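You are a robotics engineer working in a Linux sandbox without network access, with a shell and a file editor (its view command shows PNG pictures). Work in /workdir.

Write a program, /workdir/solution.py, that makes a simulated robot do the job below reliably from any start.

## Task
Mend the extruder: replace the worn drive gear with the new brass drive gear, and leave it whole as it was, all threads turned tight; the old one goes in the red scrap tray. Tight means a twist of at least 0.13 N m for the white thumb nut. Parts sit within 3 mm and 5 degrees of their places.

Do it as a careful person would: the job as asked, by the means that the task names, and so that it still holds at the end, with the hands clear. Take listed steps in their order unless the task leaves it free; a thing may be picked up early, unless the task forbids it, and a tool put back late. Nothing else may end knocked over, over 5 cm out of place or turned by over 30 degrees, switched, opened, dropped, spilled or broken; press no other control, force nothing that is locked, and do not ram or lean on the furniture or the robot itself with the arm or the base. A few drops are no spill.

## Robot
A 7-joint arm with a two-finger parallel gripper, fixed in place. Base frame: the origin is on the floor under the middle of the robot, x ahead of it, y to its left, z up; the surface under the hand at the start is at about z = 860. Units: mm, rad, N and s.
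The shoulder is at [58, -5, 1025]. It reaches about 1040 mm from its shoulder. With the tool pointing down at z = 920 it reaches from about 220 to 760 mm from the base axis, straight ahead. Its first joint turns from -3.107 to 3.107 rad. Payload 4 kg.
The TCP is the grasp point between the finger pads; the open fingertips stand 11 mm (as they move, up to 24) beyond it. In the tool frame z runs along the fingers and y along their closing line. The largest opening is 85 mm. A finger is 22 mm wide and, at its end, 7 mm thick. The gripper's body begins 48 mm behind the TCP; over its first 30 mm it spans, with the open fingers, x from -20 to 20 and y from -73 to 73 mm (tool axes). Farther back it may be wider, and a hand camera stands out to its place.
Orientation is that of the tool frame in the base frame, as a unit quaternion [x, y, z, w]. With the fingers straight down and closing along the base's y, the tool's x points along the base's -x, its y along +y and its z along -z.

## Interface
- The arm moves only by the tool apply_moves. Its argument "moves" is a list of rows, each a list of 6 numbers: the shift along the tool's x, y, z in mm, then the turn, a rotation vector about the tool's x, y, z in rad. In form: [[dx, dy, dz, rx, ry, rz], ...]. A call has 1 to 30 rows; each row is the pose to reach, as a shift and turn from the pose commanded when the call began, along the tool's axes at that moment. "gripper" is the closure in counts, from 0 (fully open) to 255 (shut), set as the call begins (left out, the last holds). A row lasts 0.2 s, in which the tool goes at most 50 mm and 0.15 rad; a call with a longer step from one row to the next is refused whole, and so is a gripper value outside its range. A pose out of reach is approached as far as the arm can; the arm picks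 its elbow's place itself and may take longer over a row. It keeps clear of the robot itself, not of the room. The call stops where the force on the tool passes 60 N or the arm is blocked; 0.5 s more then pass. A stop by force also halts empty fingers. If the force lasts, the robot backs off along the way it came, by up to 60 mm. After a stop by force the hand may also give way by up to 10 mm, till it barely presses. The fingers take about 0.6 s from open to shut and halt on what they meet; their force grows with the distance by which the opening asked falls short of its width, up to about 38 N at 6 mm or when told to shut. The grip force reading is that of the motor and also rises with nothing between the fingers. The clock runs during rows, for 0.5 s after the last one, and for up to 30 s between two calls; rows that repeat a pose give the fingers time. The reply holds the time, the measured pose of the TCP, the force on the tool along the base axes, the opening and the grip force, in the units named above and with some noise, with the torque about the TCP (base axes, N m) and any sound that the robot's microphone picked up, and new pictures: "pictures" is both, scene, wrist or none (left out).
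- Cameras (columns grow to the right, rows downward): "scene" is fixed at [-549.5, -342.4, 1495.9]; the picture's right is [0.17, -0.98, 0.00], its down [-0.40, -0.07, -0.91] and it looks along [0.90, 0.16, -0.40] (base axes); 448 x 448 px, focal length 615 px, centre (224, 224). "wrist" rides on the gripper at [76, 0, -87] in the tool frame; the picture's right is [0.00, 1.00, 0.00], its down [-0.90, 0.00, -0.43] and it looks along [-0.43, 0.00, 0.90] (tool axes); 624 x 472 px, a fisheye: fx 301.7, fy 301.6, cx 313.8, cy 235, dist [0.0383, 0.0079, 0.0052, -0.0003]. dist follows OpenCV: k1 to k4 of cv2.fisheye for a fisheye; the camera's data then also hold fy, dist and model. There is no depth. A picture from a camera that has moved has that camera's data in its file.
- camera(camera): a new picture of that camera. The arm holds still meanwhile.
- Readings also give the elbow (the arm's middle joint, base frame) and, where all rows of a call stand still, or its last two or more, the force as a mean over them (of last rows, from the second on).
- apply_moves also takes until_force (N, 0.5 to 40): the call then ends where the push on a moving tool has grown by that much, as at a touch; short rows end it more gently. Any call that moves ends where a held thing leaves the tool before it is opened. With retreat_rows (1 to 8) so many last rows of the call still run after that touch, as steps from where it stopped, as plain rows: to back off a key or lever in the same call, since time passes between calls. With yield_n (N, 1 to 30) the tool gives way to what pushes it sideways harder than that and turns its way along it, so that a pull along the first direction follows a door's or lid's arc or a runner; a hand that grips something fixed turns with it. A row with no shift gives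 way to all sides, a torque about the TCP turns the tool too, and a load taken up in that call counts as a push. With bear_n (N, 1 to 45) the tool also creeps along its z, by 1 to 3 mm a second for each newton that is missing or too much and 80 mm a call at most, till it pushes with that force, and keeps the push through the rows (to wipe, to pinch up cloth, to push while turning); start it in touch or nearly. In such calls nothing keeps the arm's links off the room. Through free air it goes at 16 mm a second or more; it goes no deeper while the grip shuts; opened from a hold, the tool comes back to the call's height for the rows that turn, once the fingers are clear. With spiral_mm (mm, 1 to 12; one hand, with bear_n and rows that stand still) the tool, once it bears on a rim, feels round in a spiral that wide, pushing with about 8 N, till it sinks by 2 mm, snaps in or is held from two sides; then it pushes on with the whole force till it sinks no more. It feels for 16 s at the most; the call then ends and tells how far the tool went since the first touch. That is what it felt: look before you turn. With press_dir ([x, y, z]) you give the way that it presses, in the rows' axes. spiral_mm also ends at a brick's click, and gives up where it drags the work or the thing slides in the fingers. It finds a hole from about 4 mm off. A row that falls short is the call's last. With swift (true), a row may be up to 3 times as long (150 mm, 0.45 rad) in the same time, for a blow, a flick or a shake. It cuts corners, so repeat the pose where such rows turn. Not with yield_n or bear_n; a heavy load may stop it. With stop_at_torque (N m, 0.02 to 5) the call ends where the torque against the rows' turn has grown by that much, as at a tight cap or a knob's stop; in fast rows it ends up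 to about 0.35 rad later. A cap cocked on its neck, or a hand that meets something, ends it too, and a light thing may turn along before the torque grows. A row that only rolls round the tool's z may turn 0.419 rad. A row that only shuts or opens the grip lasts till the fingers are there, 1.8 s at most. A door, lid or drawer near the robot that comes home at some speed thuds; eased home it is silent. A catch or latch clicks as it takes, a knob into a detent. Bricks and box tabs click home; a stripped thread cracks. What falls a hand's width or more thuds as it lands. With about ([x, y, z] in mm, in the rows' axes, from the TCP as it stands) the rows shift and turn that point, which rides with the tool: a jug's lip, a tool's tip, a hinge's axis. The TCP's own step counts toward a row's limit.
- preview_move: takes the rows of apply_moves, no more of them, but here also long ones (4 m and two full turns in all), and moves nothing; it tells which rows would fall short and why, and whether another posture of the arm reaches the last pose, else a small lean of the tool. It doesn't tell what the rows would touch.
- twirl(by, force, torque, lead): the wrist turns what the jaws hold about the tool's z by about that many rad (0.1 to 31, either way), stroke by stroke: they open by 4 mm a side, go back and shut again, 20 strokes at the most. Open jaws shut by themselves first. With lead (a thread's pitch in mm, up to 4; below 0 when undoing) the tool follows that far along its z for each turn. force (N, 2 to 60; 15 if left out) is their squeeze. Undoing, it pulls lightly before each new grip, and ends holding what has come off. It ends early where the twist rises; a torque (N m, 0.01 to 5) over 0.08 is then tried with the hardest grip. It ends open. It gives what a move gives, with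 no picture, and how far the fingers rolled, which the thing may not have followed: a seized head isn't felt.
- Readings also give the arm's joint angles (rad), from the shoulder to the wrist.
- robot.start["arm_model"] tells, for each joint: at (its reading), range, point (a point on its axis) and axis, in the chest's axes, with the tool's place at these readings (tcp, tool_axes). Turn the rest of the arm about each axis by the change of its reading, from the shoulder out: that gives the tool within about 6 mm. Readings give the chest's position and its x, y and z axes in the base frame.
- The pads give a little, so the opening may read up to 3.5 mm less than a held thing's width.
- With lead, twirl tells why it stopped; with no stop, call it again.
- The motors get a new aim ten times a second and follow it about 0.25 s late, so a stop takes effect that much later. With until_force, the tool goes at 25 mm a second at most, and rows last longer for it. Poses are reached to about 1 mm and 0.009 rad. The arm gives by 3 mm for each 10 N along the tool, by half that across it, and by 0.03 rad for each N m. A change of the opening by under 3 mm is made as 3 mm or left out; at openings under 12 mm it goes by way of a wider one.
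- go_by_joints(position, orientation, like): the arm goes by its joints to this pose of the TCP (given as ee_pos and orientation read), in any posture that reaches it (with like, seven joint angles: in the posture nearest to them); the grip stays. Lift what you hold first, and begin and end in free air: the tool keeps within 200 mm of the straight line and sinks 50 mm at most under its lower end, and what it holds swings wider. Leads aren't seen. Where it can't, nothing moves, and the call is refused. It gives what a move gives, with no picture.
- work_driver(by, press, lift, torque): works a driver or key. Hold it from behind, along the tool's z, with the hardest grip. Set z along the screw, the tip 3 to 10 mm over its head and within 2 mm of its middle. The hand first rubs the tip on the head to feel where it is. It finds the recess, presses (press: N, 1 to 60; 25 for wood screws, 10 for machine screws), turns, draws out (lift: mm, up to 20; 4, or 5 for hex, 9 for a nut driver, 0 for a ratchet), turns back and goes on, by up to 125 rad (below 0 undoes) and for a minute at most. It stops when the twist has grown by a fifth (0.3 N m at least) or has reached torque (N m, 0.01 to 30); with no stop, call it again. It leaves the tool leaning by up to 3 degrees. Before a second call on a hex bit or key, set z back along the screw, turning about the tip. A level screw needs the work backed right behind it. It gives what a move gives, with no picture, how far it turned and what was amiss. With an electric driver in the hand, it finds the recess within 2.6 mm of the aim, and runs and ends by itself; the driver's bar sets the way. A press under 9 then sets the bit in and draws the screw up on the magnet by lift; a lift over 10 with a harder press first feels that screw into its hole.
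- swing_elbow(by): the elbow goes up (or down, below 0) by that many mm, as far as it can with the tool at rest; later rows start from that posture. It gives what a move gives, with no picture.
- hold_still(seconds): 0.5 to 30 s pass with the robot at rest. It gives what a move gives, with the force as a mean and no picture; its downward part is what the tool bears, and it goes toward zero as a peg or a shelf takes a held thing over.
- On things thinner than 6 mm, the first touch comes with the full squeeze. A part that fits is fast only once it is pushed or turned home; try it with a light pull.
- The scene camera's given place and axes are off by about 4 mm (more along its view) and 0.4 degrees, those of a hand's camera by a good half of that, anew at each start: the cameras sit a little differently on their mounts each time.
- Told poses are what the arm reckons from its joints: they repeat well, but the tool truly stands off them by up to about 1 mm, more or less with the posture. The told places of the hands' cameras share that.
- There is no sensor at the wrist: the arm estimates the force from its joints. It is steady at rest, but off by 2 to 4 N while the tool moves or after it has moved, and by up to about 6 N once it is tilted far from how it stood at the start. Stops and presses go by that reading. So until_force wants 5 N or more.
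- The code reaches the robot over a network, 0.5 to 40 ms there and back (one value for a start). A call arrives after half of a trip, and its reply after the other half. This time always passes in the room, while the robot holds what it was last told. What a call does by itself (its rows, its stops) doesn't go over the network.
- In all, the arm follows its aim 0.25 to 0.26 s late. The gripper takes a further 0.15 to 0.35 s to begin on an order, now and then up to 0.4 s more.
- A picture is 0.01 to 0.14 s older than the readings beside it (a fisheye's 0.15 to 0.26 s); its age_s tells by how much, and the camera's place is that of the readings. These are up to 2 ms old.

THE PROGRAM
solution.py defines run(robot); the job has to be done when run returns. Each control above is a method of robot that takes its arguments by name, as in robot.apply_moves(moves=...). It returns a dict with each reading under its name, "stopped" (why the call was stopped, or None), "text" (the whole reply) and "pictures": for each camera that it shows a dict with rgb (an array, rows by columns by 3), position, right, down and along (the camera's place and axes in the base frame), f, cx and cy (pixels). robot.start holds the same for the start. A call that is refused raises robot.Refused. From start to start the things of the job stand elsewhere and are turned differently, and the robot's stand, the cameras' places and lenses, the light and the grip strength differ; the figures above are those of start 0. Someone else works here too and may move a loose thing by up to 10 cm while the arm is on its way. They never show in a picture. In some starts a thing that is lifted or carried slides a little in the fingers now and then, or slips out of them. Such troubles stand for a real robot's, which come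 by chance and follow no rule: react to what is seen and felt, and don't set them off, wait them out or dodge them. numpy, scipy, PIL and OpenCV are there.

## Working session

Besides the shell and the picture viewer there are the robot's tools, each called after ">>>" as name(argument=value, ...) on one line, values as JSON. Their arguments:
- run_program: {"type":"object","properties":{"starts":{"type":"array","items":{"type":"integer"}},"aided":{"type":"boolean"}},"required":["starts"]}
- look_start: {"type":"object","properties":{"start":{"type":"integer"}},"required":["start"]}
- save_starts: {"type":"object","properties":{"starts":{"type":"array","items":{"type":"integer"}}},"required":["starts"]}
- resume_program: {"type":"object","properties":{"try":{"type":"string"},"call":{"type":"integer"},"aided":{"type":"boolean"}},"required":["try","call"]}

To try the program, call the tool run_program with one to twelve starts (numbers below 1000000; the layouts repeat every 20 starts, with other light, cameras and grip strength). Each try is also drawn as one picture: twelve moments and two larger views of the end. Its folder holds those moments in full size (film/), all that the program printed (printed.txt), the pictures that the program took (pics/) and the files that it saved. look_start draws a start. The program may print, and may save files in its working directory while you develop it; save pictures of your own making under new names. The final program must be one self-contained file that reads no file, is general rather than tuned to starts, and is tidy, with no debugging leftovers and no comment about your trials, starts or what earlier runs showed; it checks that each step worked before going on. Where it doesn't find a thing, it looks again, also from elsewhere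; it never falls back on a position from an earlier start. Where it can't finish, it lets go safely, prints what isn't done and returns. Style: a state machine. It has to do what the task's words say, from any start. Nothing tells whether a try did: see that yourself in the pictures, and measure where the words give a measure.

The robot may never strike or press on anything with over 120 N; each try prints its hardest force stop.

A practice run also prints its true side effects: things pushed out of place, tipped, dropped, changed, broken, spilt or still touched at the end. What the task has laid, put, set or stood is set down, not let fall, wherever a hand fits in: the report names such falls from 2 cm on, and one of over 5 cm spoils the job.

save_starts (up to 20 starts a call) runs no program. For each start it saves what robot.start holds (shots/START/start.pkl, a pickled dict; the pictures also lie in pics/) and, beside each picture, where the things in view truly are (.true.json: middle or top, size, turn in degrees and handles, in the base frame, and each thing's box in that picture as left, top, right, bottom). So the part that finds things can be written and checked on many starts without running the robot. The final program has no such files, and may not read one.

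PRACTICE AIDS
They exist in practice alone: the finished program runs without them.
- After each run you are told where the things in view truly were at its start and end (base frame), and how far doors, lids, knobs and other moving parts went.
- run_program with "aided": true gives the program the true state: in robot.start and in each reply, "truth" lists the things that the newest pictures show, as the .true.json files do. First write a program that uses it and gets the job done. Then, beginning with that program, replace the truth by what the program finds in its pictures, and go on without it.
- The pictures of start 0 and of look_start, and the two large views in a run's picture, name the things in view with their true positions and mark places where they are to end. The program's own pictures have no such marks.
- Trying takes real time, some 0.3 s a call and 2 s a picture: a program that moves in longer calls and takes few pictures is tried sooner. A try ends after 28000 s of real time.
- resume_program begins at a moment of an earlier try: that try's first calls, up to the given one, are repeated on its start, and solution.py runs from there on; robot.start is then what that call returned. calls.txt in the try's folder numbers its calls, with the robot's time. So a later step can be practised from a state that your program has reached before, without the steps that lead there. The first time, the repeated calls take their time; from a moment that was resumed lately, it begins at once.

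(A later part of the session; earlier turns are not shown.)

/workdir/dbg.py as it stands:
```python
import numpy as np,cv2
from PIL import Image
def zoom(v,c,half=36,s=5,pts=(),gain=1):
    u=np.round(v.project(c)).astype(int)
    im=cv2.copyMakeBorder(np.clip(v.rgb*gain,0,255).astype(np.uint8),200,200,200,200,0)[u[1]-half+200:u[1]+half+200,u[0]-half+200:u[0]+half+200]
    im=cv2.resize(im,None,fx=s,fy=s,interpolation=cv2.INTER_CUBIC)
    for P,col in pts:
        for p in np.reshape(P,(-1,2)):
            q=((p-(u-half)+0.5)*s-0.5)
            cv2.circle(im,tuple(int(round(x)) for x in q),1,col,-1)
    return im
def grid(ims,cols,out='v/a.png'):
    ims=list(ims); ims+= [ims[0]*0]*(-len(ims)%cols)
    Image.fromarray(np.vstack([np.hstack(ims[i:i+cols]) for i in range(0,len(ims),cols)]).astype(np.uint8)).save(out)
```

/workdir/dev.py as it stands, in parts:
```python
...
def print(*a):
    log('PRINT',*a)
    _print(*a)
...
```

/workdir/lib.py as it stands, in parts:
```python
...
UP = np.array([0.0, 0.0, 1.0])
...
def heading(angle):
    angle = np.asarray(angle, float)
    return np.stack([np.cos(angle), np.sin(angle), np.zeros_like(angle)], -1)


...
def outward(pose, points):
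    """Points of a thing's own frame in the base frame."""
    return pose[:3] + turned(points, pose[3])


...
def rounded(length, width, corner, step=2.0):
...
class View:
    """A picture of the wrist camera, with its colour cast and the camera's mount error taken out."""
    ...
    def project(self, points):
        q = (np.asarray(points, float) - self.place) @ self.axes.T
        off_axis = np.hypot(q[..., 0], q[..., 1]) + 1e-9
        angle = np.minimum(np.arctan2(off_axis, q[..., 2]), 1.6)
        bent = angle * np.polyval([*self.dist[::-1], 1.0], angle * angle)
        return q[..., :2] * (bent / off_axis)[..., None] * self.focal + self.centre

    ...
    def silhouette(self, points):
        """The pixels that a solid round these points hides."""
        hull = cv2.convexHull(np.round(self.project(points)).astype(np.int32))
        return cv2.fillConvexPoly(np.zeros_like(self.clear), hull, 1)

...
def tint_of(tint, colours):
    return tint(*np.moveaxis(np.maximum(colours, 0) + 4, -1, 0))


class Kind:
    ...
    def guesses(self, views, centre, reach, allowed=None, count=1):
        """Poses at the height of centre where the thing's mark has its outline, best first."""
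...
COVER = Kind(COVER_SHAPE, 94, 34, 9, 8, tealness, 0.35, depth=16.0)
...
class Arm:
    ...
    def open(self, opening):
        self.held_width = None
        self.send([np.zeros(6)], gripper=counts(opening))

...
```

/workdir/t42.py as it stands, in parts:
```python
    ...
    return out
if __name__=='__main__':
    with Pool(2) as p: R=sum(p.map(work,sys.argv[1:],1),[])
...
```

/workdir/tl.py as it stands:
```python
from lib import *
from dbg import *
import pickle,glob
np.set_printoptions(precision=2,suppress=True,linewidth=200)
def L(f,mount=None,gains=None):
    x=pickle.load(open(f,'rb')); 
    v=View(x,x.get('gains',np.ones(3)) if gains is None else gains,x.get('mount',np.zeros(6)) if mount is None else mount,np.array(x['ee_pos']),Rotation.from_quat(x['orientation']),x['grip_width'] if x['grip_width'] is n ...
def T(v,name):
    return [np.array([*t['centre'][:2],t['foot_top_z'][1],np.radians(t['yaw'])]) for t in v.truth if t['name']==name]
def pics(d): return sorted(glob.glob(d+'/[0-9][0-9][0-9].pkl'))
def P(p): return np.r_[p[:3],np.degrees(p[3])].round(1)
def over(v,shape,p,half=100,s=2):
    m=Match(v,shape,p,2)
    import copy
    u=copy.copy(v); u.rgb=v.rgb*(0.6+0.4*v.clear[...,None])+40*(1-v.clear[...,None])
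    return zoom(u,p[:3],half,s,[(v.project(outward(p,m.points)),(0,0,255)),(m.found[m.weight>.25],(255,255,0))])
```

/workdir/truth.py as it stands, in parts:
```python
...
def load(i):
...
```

View /workdir/runs/030_start1008/film/08_775s.png

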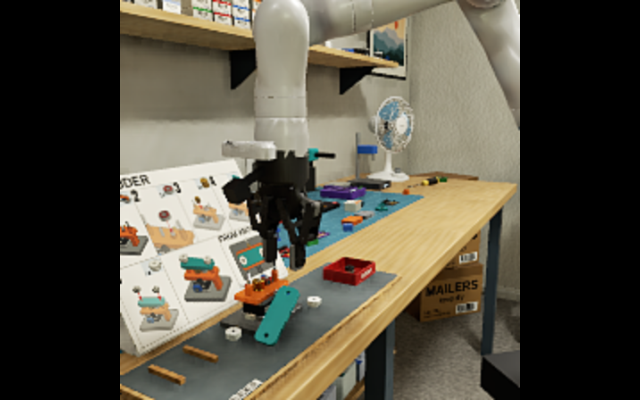

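```bash
cd /workdir; sed -n '195,262p' runs/030_start1008/calls.txt | cut -c1-200; ls runs/030_start1008/pics/*.png | sed -n '30,70p' | xargs -n1 basename | tr '\n' ' '; cat src/z_dev.py
```

```text
195 656.4 s camera
196 665.1 s apply_moves
197 666.1 s hold_still
198 666.2 s camera
199 671.0 s apply_moves
200 671.7 s apply_moves
201 672.8 s hold_still
202 672.8 s camera
203 675.3 s apply_moves
204 676.2 s apply_moves
205 677.2 s hold_still
206 677.3 s camera
207 684.8 s apply_moves
208 685.8 s hold_still
209 685.9 s camera
210 694.3 s apply_moves
211 695.3 s hold_still
212 695.3 s camera
213 699.6 s apply_moves
214 700.6 s hold_still
215 700.6 s camera
216 705.2 s apply_moves
217 706.2 s hold_still
218 706.3 s camera
219 710.4 s apply_moves
220 711.5 s hold_still
221 711.5 s camera
222 717.1 s apply_moves
223 718.1 s hold_still
224 718.2 s camera
225 722.7 s apply_moves
226 723.7 s hold_still
227 723.7 s camera
228 728.5 s apply_moves
229 729.5 s hold_still
230 729.5 s camera
231 733.8 s apply_moves
232 734.8 s hold_still
233 734.9 s camera
234 740.9 s apply_moves
235 742.0 s hold_still
236 742.0 s camera
237 746.6 s apply_moves
238 747.3 s apply_moves
239 749.0 s apply_moves
240 750.0 s hold_still
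241 750.0 s camera
242 756.5 s apply_moves
243 757.6 s hold_still
244 757.6 s camera
245 764.2 s apply_moves
246 765.2 s hold_still
247 765.3 s camera
248 769.4 s apply_moves
249 770.4 s hold_still
250 770.4 s camera
251 774.6 s apply_moves
252 775.4 s apply_moves
253 776.4 s hold_still
254 776.4 s camera
255 778.9 s apply_moves
256 779.9 s apply_moves
257 780.9 s hold_still
258 780.9 s camera
259 784.7 s apply_moves
260 785.8 s hold_still
261 785.8 s camera
262 790.3 s apply_moves
182_wrist.png 188_wrist.png 198_wrist.png 201_wrist.png 205_wrist.png 208_wrist.png 211_wrist.png 215_wrist.png 218_wrist.png 222_wrist.png 226_wrist.png 229_wrist.png 233_wrist.png 236_wrist.png 239_wrist.png 242_wrist.png 245_wrist.png 248_wrist.png 251_wrist.png 255_wrist.png 258_wrist.png 263_wrist.png 266_wrist.png 269_wrist.png 272_wrist.png 277_wrist.png 281_wrist.png 284_wrist.png 287_wrist.png 290_wrist.png 293_wrist.png 296_wrist.png 299_wrist.png 303_wrist.png 306_wrist.png 309_wrist.png 312_wrist.png 317_wrist.png 320_wrist.png 323_wrist.png 327_wrist.png 

# ======== DEV ONLY
import pickle, time, sys
LOG=open('log.txt','w')
np.set_printoptions(precision=2,suppress=True,linewidth=200)
import builtins
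def log(*a): builtins.print(*a,file=LOG,flush=True)
class Proxy:
    def __init__(s,r): s._r=r; s.start=r.start; s.Refused=r.Refused; s.n=0; s.last=r.start; s.truth=r.start.get('truth'); s.mount=lambda:np.zeros(6); s.tag=''
    def tr(s,*names):
        for t in s.truth or []:
            if any(n in t['name'] for n in names): log('   T',t['name'],t.get('centre'),t.get('yaw'),t.get('tilt'),t.get('foot_top_z'))
    def T(s,name): return [np.array([*t['centre'][:2],t['foot_top_z'][1],np.radians(t['yaw'])]) for t in s.truth if t['name']==name]
    def __getattr__(s,name):
        f=getattr(s._r,name)
        def call(**kw):
            try: r=f(**kw)
            except s.Refused as e:
                log('REFUSED',name,e); raise
            s.n+=1
            o={k:v for k,v in kw.items() if k!='moves'}
            if 'moves' in kw: o['n']=len(kw['moves']); o['end']=[round(x,2) for x in kw['moves'][-1]]
            if name=='camera':
                d=dict(r['pictures'][kw['camera']]); s.truth=r.get('truth')
                d.update(ee_pos=s.last['ee_pos'],orientation=s.last['orientation'],truth=s.truth,grip_width=s.last['grip_width'],mount=s.mount(),gains=s.gains())
                pickle.dump(d,open('%03d.pkl'%s.n,'wb')); log('#%d picture'%s.n); return r
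            if 'ee_pos' not in r: log('#%d'%s.n,name,r['text'][:300].replace('\n',' ; ')); return r
            s.last=r
            e=(Rotation.from_quat(r['orientation'])*FINGERS_DOWN.inv()).as_euler('ZYX')
            L=[l for l in r['text'].split('\n') if not l.startswith(('chest','elbow','orientation','joint','t:','ee_pos','force','mean f','ft_t','grip_'))]
            log('#%d'%s.n,name.replace('apply_moves','mv').replace('hold_still','hold'),str(o).replace("'",'').replace(' ','') if name!='hold_still' else '','| t',r['t'],'p',r['ee_pos'],'ypr',np.degrees(e).round(1),'F',r.get('mean force',r['force']),'Tz',r['ft_torque'][2],'w',r['grip_width'],r['grip_force'],'q37',r['joint angles'][2],r['joint angles'][6],' ; '.join(L))
            return r
        return call
```

```bash
cd /workdir; sed -n '170,196p' runs/030_start1008/calls.txt | tr '\n' ';'; ls runs/030_start1008/pics/*.png | sed -n '22,34p' | xargs -n1 basename | tr '\n' ' '; cat runs/030_start1008/pics/198_wrist.json; python3 -c "
from PIL import Image
import numpy as np,glob
fs=sorted(glob.glob('runs/030_start1008/pics/*_wrist.png'))
fs=[f for f in fs if 175<=int(f.split('/')[-1][:3])<=212][:9]
print(fs)
ims=[np.array(Image.open(f).convert('RGB')) for f in fs]
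ims+=[ims[0]*0]*(9-len(ims))
Image.fromarray(np.vstack([np.hstack(ims[i:i+3]) for i in (0,3,6)])).save('v/a.png')
"
```

```text
170 617.7 s apply_moves;171 618.5 s apply_moves;172 619.6 s apply_moves;173 620.9 s apply_moves;174 622.0 s apply_moves;175 622.7 s apply_moves;176 623.5 s apply_moves;177 629.0 s apply_moves;178 630.0 s hold_still;179 630.0 s camera;180 636.7 s apply_moves;181 637.7 s hold_still;182 637.7 s camera;183 640.1 s apply_moves;184 640.9 s apply_moves;185 641.9 s hold_still;186 641.9 s camera;187 643.0 s apply_moves;188 644.0 s hold_still;189 644.0 s camera;190 645.5 s apply_moves;191 646.5 s hold_still;192 646.5 s camera;193 655.3 s apply_moves;194 656.4 s hold_still;195 656.4 s camera;196 665.1 s apply_moves;123_wrist.png 127_wrist.png 143_wrist.png 149_wrist.png 154_wrist.png 162_wrist.png 169_wrist.png 177_wrist.png 182_wrist.png 188_wrist.png 198_wrist.png 201_wrist.png 205_wrist.png {"position": [595.0, -107.7, 1139.8], "right": [-0.6942, 0.7197, 0.0039], "down": [0.6496, 0.6241, 0.4342], "along": [0.31, 0.3039, -0.9009], "f": 301.7, "cx": 313.8, "cy": 235.0, "fy": 301.6, "dist": [0.0383, 0.0079, 0.0052, -0.0003], "model": "fisheye", "age_s": 0.226}['runs/030_start1008/pics/177_wrist.png', 'runs/030_start1008/pics/182_wrist.png', 'runs/030_start1008/pics/188_wrist.png', 'runs/030_start1008/pics/198_wrist.png', 'runs/030_start1008/pics/201_wrist.png', 'runs/030_start1008/pics/205_wrist.png', 'runs/030_start1008/pics/208_wrist.png', 'runs/030_start1008/pics/211_wrist.png']
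```

View /workdir/v/a.png

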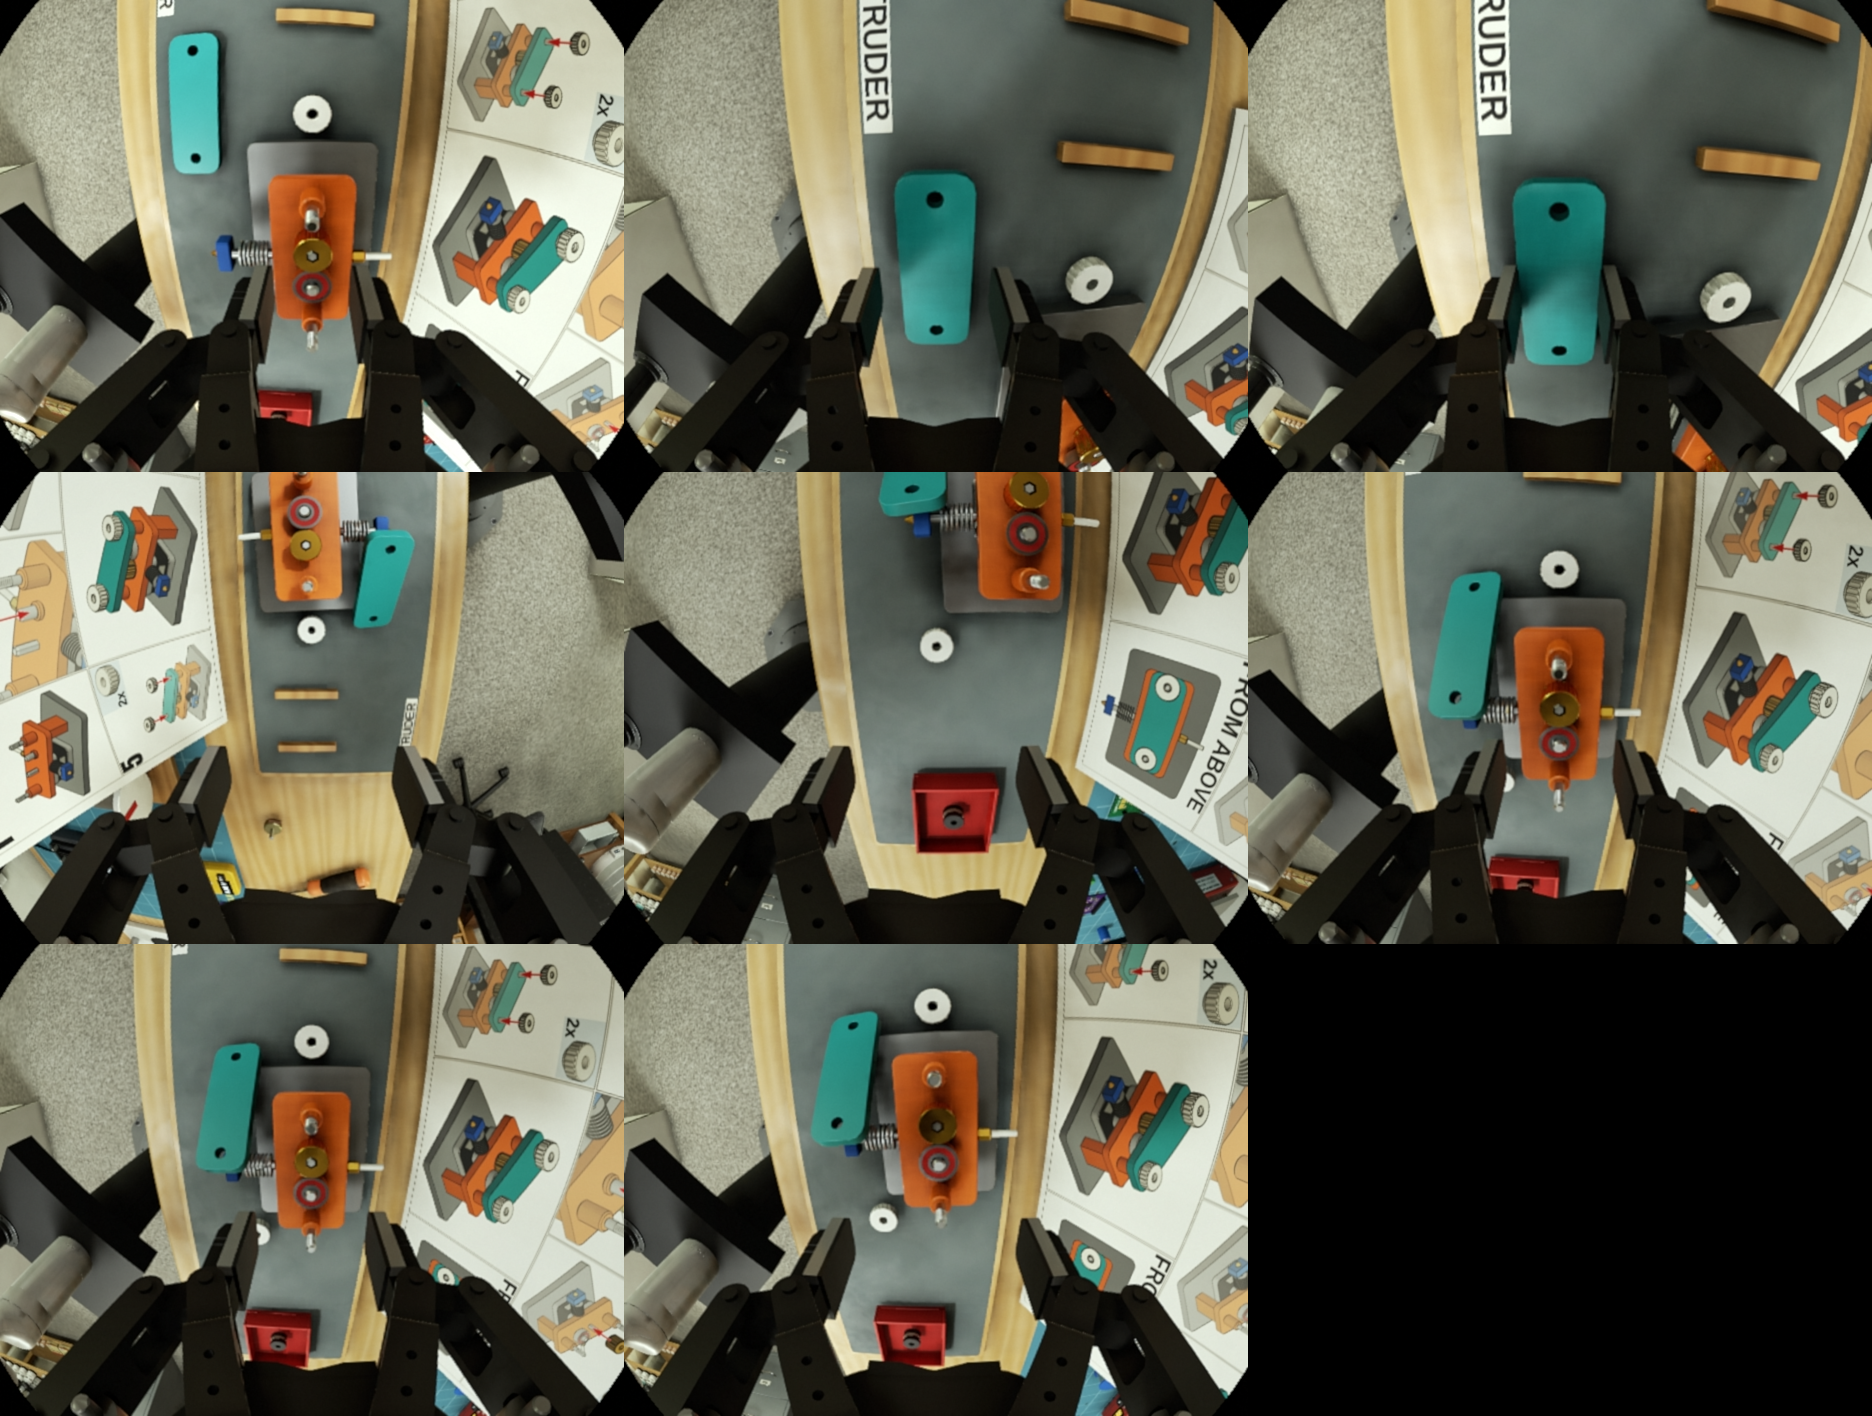

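```bash
cd /workdir; cat > t30.py <<'EOF'
from tl import *
import json
from PIL import Image
def LJ(f,opening=70):
    j=json.load(open(f.replace('.png','.json'))); j['rgb']=np.array(Image.open(f).convert('RGB'))
    A=np.array([j['right'],j['down'],j['along']]); B=np.array([[0,1,0],[-.9,0,-.43],[-.43,0,.9]]); B/=np.linalg.norm(B,axis=1)[:,None]
    R=Rotation.from_matrix(A.T@B); tcp=np.array(j['position'])-R.apply([76,0,-87])
    return View(j,np.ones(3),np.zeros(6),tcp,R,opening)
if __name__=='__main__':
    vs=[LJ('runs/030_start1008/pics/%03d_wrist.png'%n) for n in (198,205,208,211,215,218)]
    ims=[]
    for v in vs:
        r,g,b=np.moveaxis(v.rgb+4,-1,0)
        t=tint_of(tealness,v.rgb)
        m=np.dstack([t*255,t*255*(b<1.2*g),t*255*(b<1.2*g)])
        ims+=[v.rgb,m]
    grid(ims[:8],4)
    v=vs[1]
    for p in [(220,170),(222,250),(320,60)]: print(v.rgb[p[1],p[0]])
EOF
python3 t30.py
```

```text
[ 49. 139. 126.]
[ 29.  56. 100.]
[77. 87. 80.]
```

View /workdir/v/a.png

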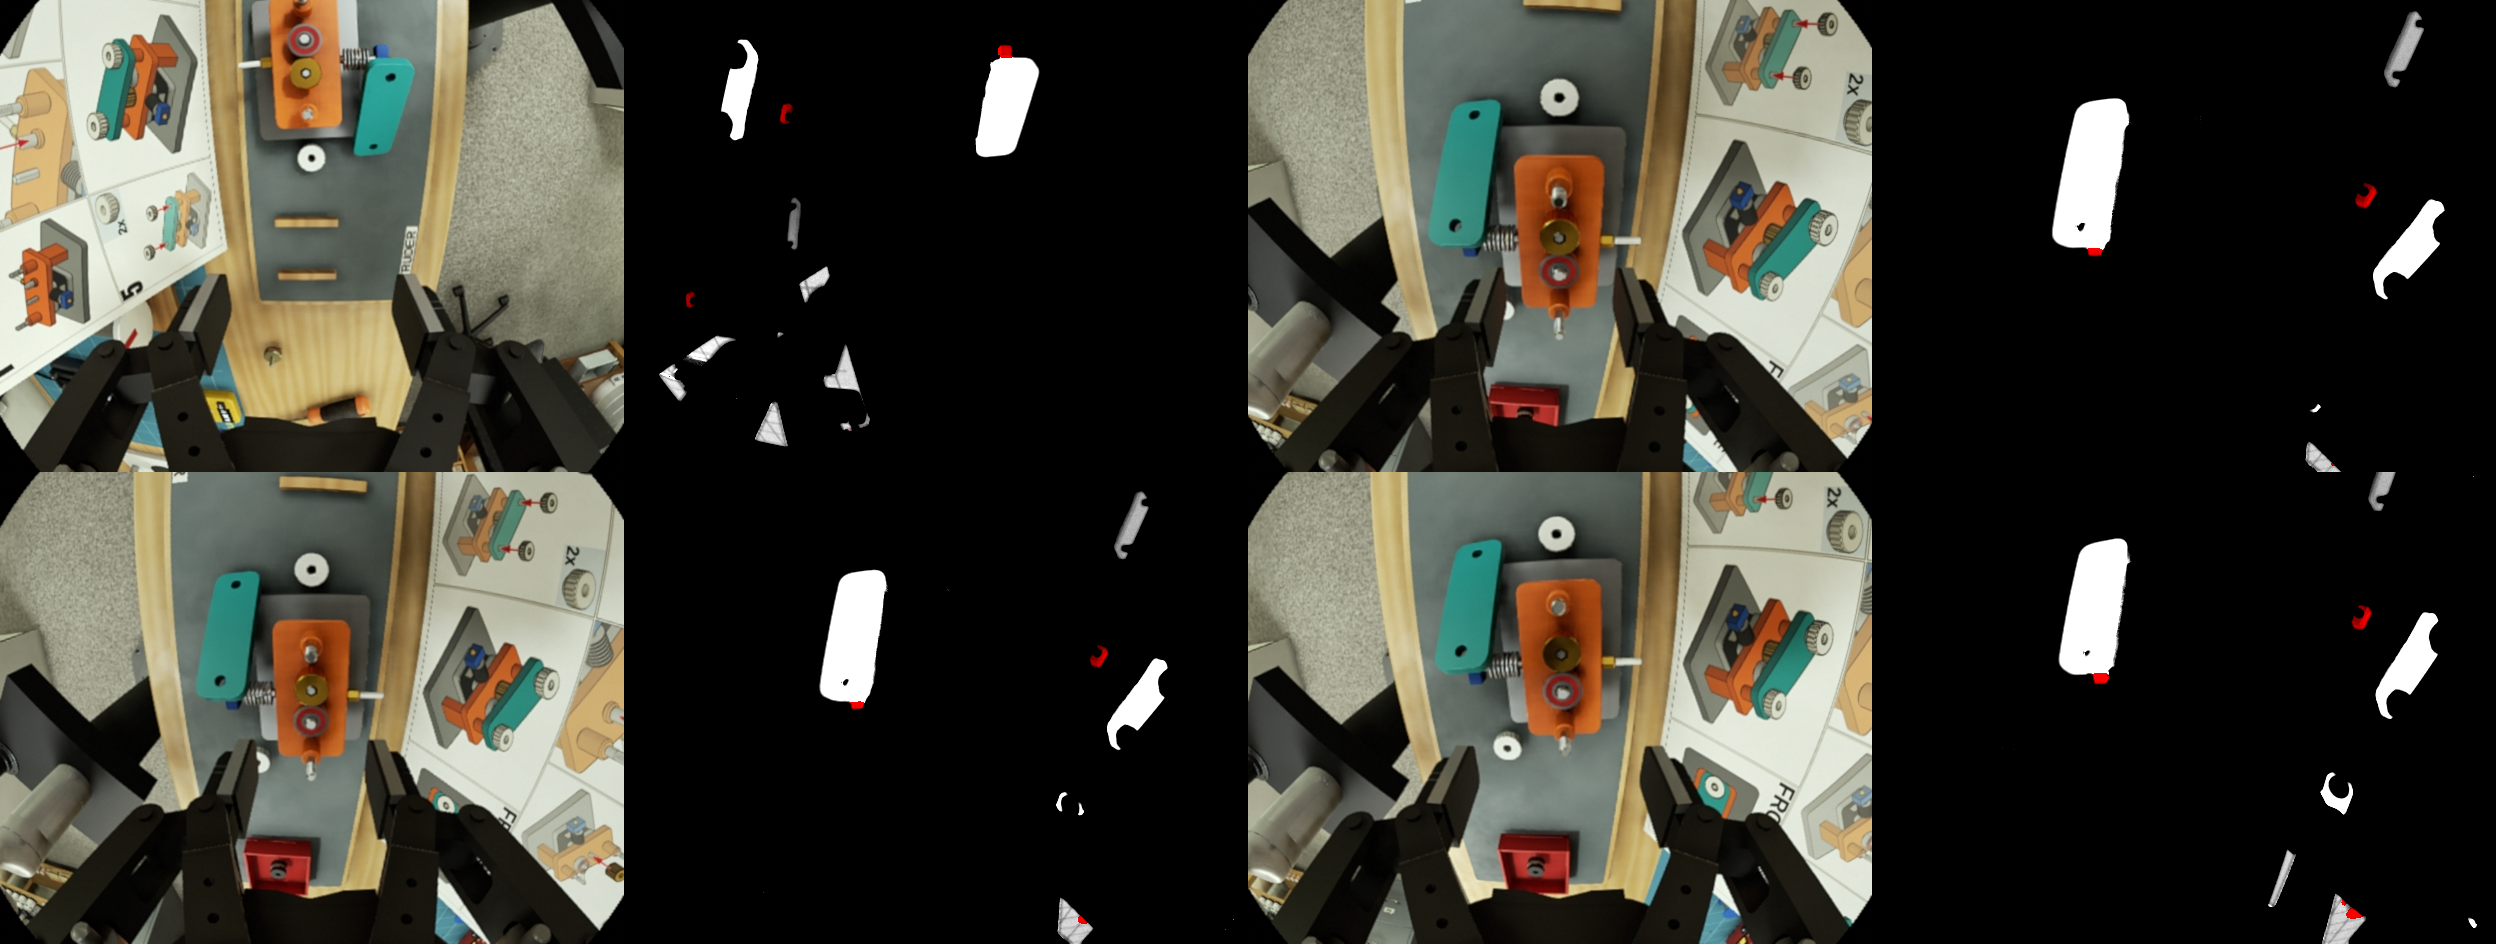

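```bash
cd /workdir; cat > t31.py <<'EOF'
from t30 import *
import time
COMPASS = heading(np.arange(48) * np.pi / 24)[:, :2]
SLAB = np.vstack([rounded(94, 34, 9, 4)[0] + z * UP for z in (-4, 4)])

def teal_patch(view, guess):
    """The pixels of the teal patches that reach into the outline of a cover at about a pose."""
    _, green, blue = np.moveaxis(view.rgb, -1, 0)
    teal = (tint_of(tealness, view.rgb) > 0.5) & (blue < 1.2 * green) & (view.clear > 0)
    inside = view.silhouette(outward(guess, COVER.hull)) > 0
    if np.sum(teal & inside)<100: return None
    labels = ndimage.label(ndimage.binary_opening(teal & (green > DARK * np.median(green[teal & inside])), iterations=2))[0]
    return np.argwhere(np.isin(labels, labels[inside]) & (labels > 0))[:, ::-1]
DARK=0.4
def slant(views, guess):
    patches=[(v,teal_patch(v,guess)) for v in views]
    ext=[(v,np.max(p@COMPASS.T,0)+.5) for v,p in patches if p is not None]
    def misfit(x):
        pts = x[:3]+Rotation.from_euler('ZYX',x[3:]).apply(SLAB)
        return np.concatenate([np.max(v.project(pts)@COMPASS.T,0)-e for v,e in ext])
    fits=[least_squares(misfit,[*guess,p,r],loss='soft_l1',x_scale=[1,1,1,.03,.03,.06],max_nfev=40) for p,r in product((-.5,.5),(-1,0,1))]
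    b=min(fits,key=lambda f:f.cost)
    return b.x,np.mean(np.abs(b.fun)<2),[round(f.cost) for f in fits],patches
if __name__=='__main__':
    vs=[LJ('runs/030_start1008/pics/%03d_wrist.png'%n) for n in (198,205,208,211,215,218)]
    g=COVER.guesses(vs[1:2],np.array([570,-100,900.]),150,None,3); print([P(x) for x in g])
    for DARK in (0,.3,.4,.5,.6):
      for sel in ([0,1],[0,1,2,3],[1],[0]):
        t=time.time(); x,s,c,patches=slant([vs[i] for i in sel],g[0]); print(DARK,sel,x[:3],np.degrees(x[3:]),s,c,time.time()-t)
    DARK=.4
    x,s,c,patches=slant(vs[:4],g[0]); pts=x[:3]+Rotation.from_euler('ZYX',x[3:]).apply(SLAB)
    grid([zoom(v,x[:3],100,3,[(v.project(pts),(255,0,0)),(cv2.convexHull(p.astype(np.int32))[:,0],(255,255,0))]) for v,p in patches],4)
EOF
python3 t31.py
```

```text
[array([551.3, -67.7, 900. ,  31.1])]
0 [0, 1] [565.8  -63.25 905.78] [42.4  37.53 -7.16] 0.8541666666666666 [55, 55, 55, 55, 55, 55] 0.10642647743225098
0 [0, 1, 2, 3] [565.25 -62.43 905.53] [42.31 37.44 -9.34] 0.8385416666666666 [90, 90, 90, 90, 90, 90] 0.130234956741333
0 [1] [565.02 -62.46 905.47] [ 41.88  36.73 -10.37] 1.0 [4, 4, 4, 4, 4, 4] 0.06422972679138184
0 [0] [566.46 -64.62 905.65] [42.14 37.86 -9.85] 1.0 [52, 52, 52, 2, 2, 2] 0.054557085037231445
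0.3 [0, 1] [565.58 -63.   905.32] [42.35 37.4  -8.3 ] 0.7916666666666666 [67, 67, 67, 67, 67, 67] 0.08810138702392578
0.3 [0, 1, 2, 3] [565.08 -62.15 905.27] [ 42.39  37.44 -10.8 ] 0.8125 [101, 101, 101, 101, 101, 101] 0.12539315223693848
0.3 [1] [565.16 -62.01 905.89] [ 42.68  37.56 -12.77] 1.0 [52, 5, 52, 5, 5, 52] 0.07915353775024414
0.3 [0] [566.43 -64.59 905.64] [ 42.23  37.85 -10.01] 1.0 [53, 53, 53, 2, 2, 2] 0.055730581283569336
0.4 [0, 1] [565.35 -62.76 905.17] [42.58 37.44 -9.4 ] 0.8125 [68, 68, 68, 68, 68, 68] 0.08633089065551758
0.4 [0, 1, 2, 3] [564.93 -61.96 905.14] [ 42.54  37.46 -11.82] 0.796875 [111, 111, 111, 111, 111, 111] 0.1459043025970459
0.4 [1] [564.81 -61.84 905.59] [ 42.87  37.39 -13.91] 0.9583333333333334 [8, 8, 55, 8, 8, 8] 0.06695985794067383
0.4 [0] [565.42 -63.68 901.04] [ 41.22  35.79 -11.25] 1.0 [57, 53, 53, 5, 5, 5] 0.05918526649475098
0.5 [0, 1] [565.03 -62.65 904.73] [42.72 37.64 -8.83] 0.7916666666666666 [79, 79, 167, 79, 79, 167] 0.08098340034484863
0.5 [0, 1, 2, 3] [564.23 -61.62 904.14] [ 42.29  37.01 -13.77] 0.7760416666666666 [129, 129, 333, 129, 129, 333] 0.15403103828430176
0.5 [1] [562.29 -61.57 902.11] [ 40.38  33.26 -17.94] 0.9791666666666666 [46, 9, 46, 9, 9, 46] 0.06768608093261719
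0.5 [0] [565.11 -63.5  900.25] [ 41.47  35.68 -11.21] 1.0 [56, 52, 52, 3, 3, 3] 0.057936668395996094
0.6 [0, 1] [564.82 -62.4  904.33] [42.8  37.79 -9.6 ] 0.7291666666666666 [87, 178, 178, 87, 87, 178] 0.08417510986328125
0.6 [0, 1, 2, 3] [563.72 -61.3  903.19] [ 42.02  36.68 -14.81] 0.7708333333333334 [342, 342, 342, 139, 139, 342] 0.13661527633666992
0.6 [1] [562.07 -61.12 901.65] [ 40.43  33.63 -19.47] 1.0 [10, 46, 46, 10, 10, 46] 0.06599044799804688
0.6 [0] [564.96 -63.29 899.85] [ 41.62  35.74 -11.82] 1.0 [58, 55, 54, 4, 4, 4] 0.05803680419921875
```

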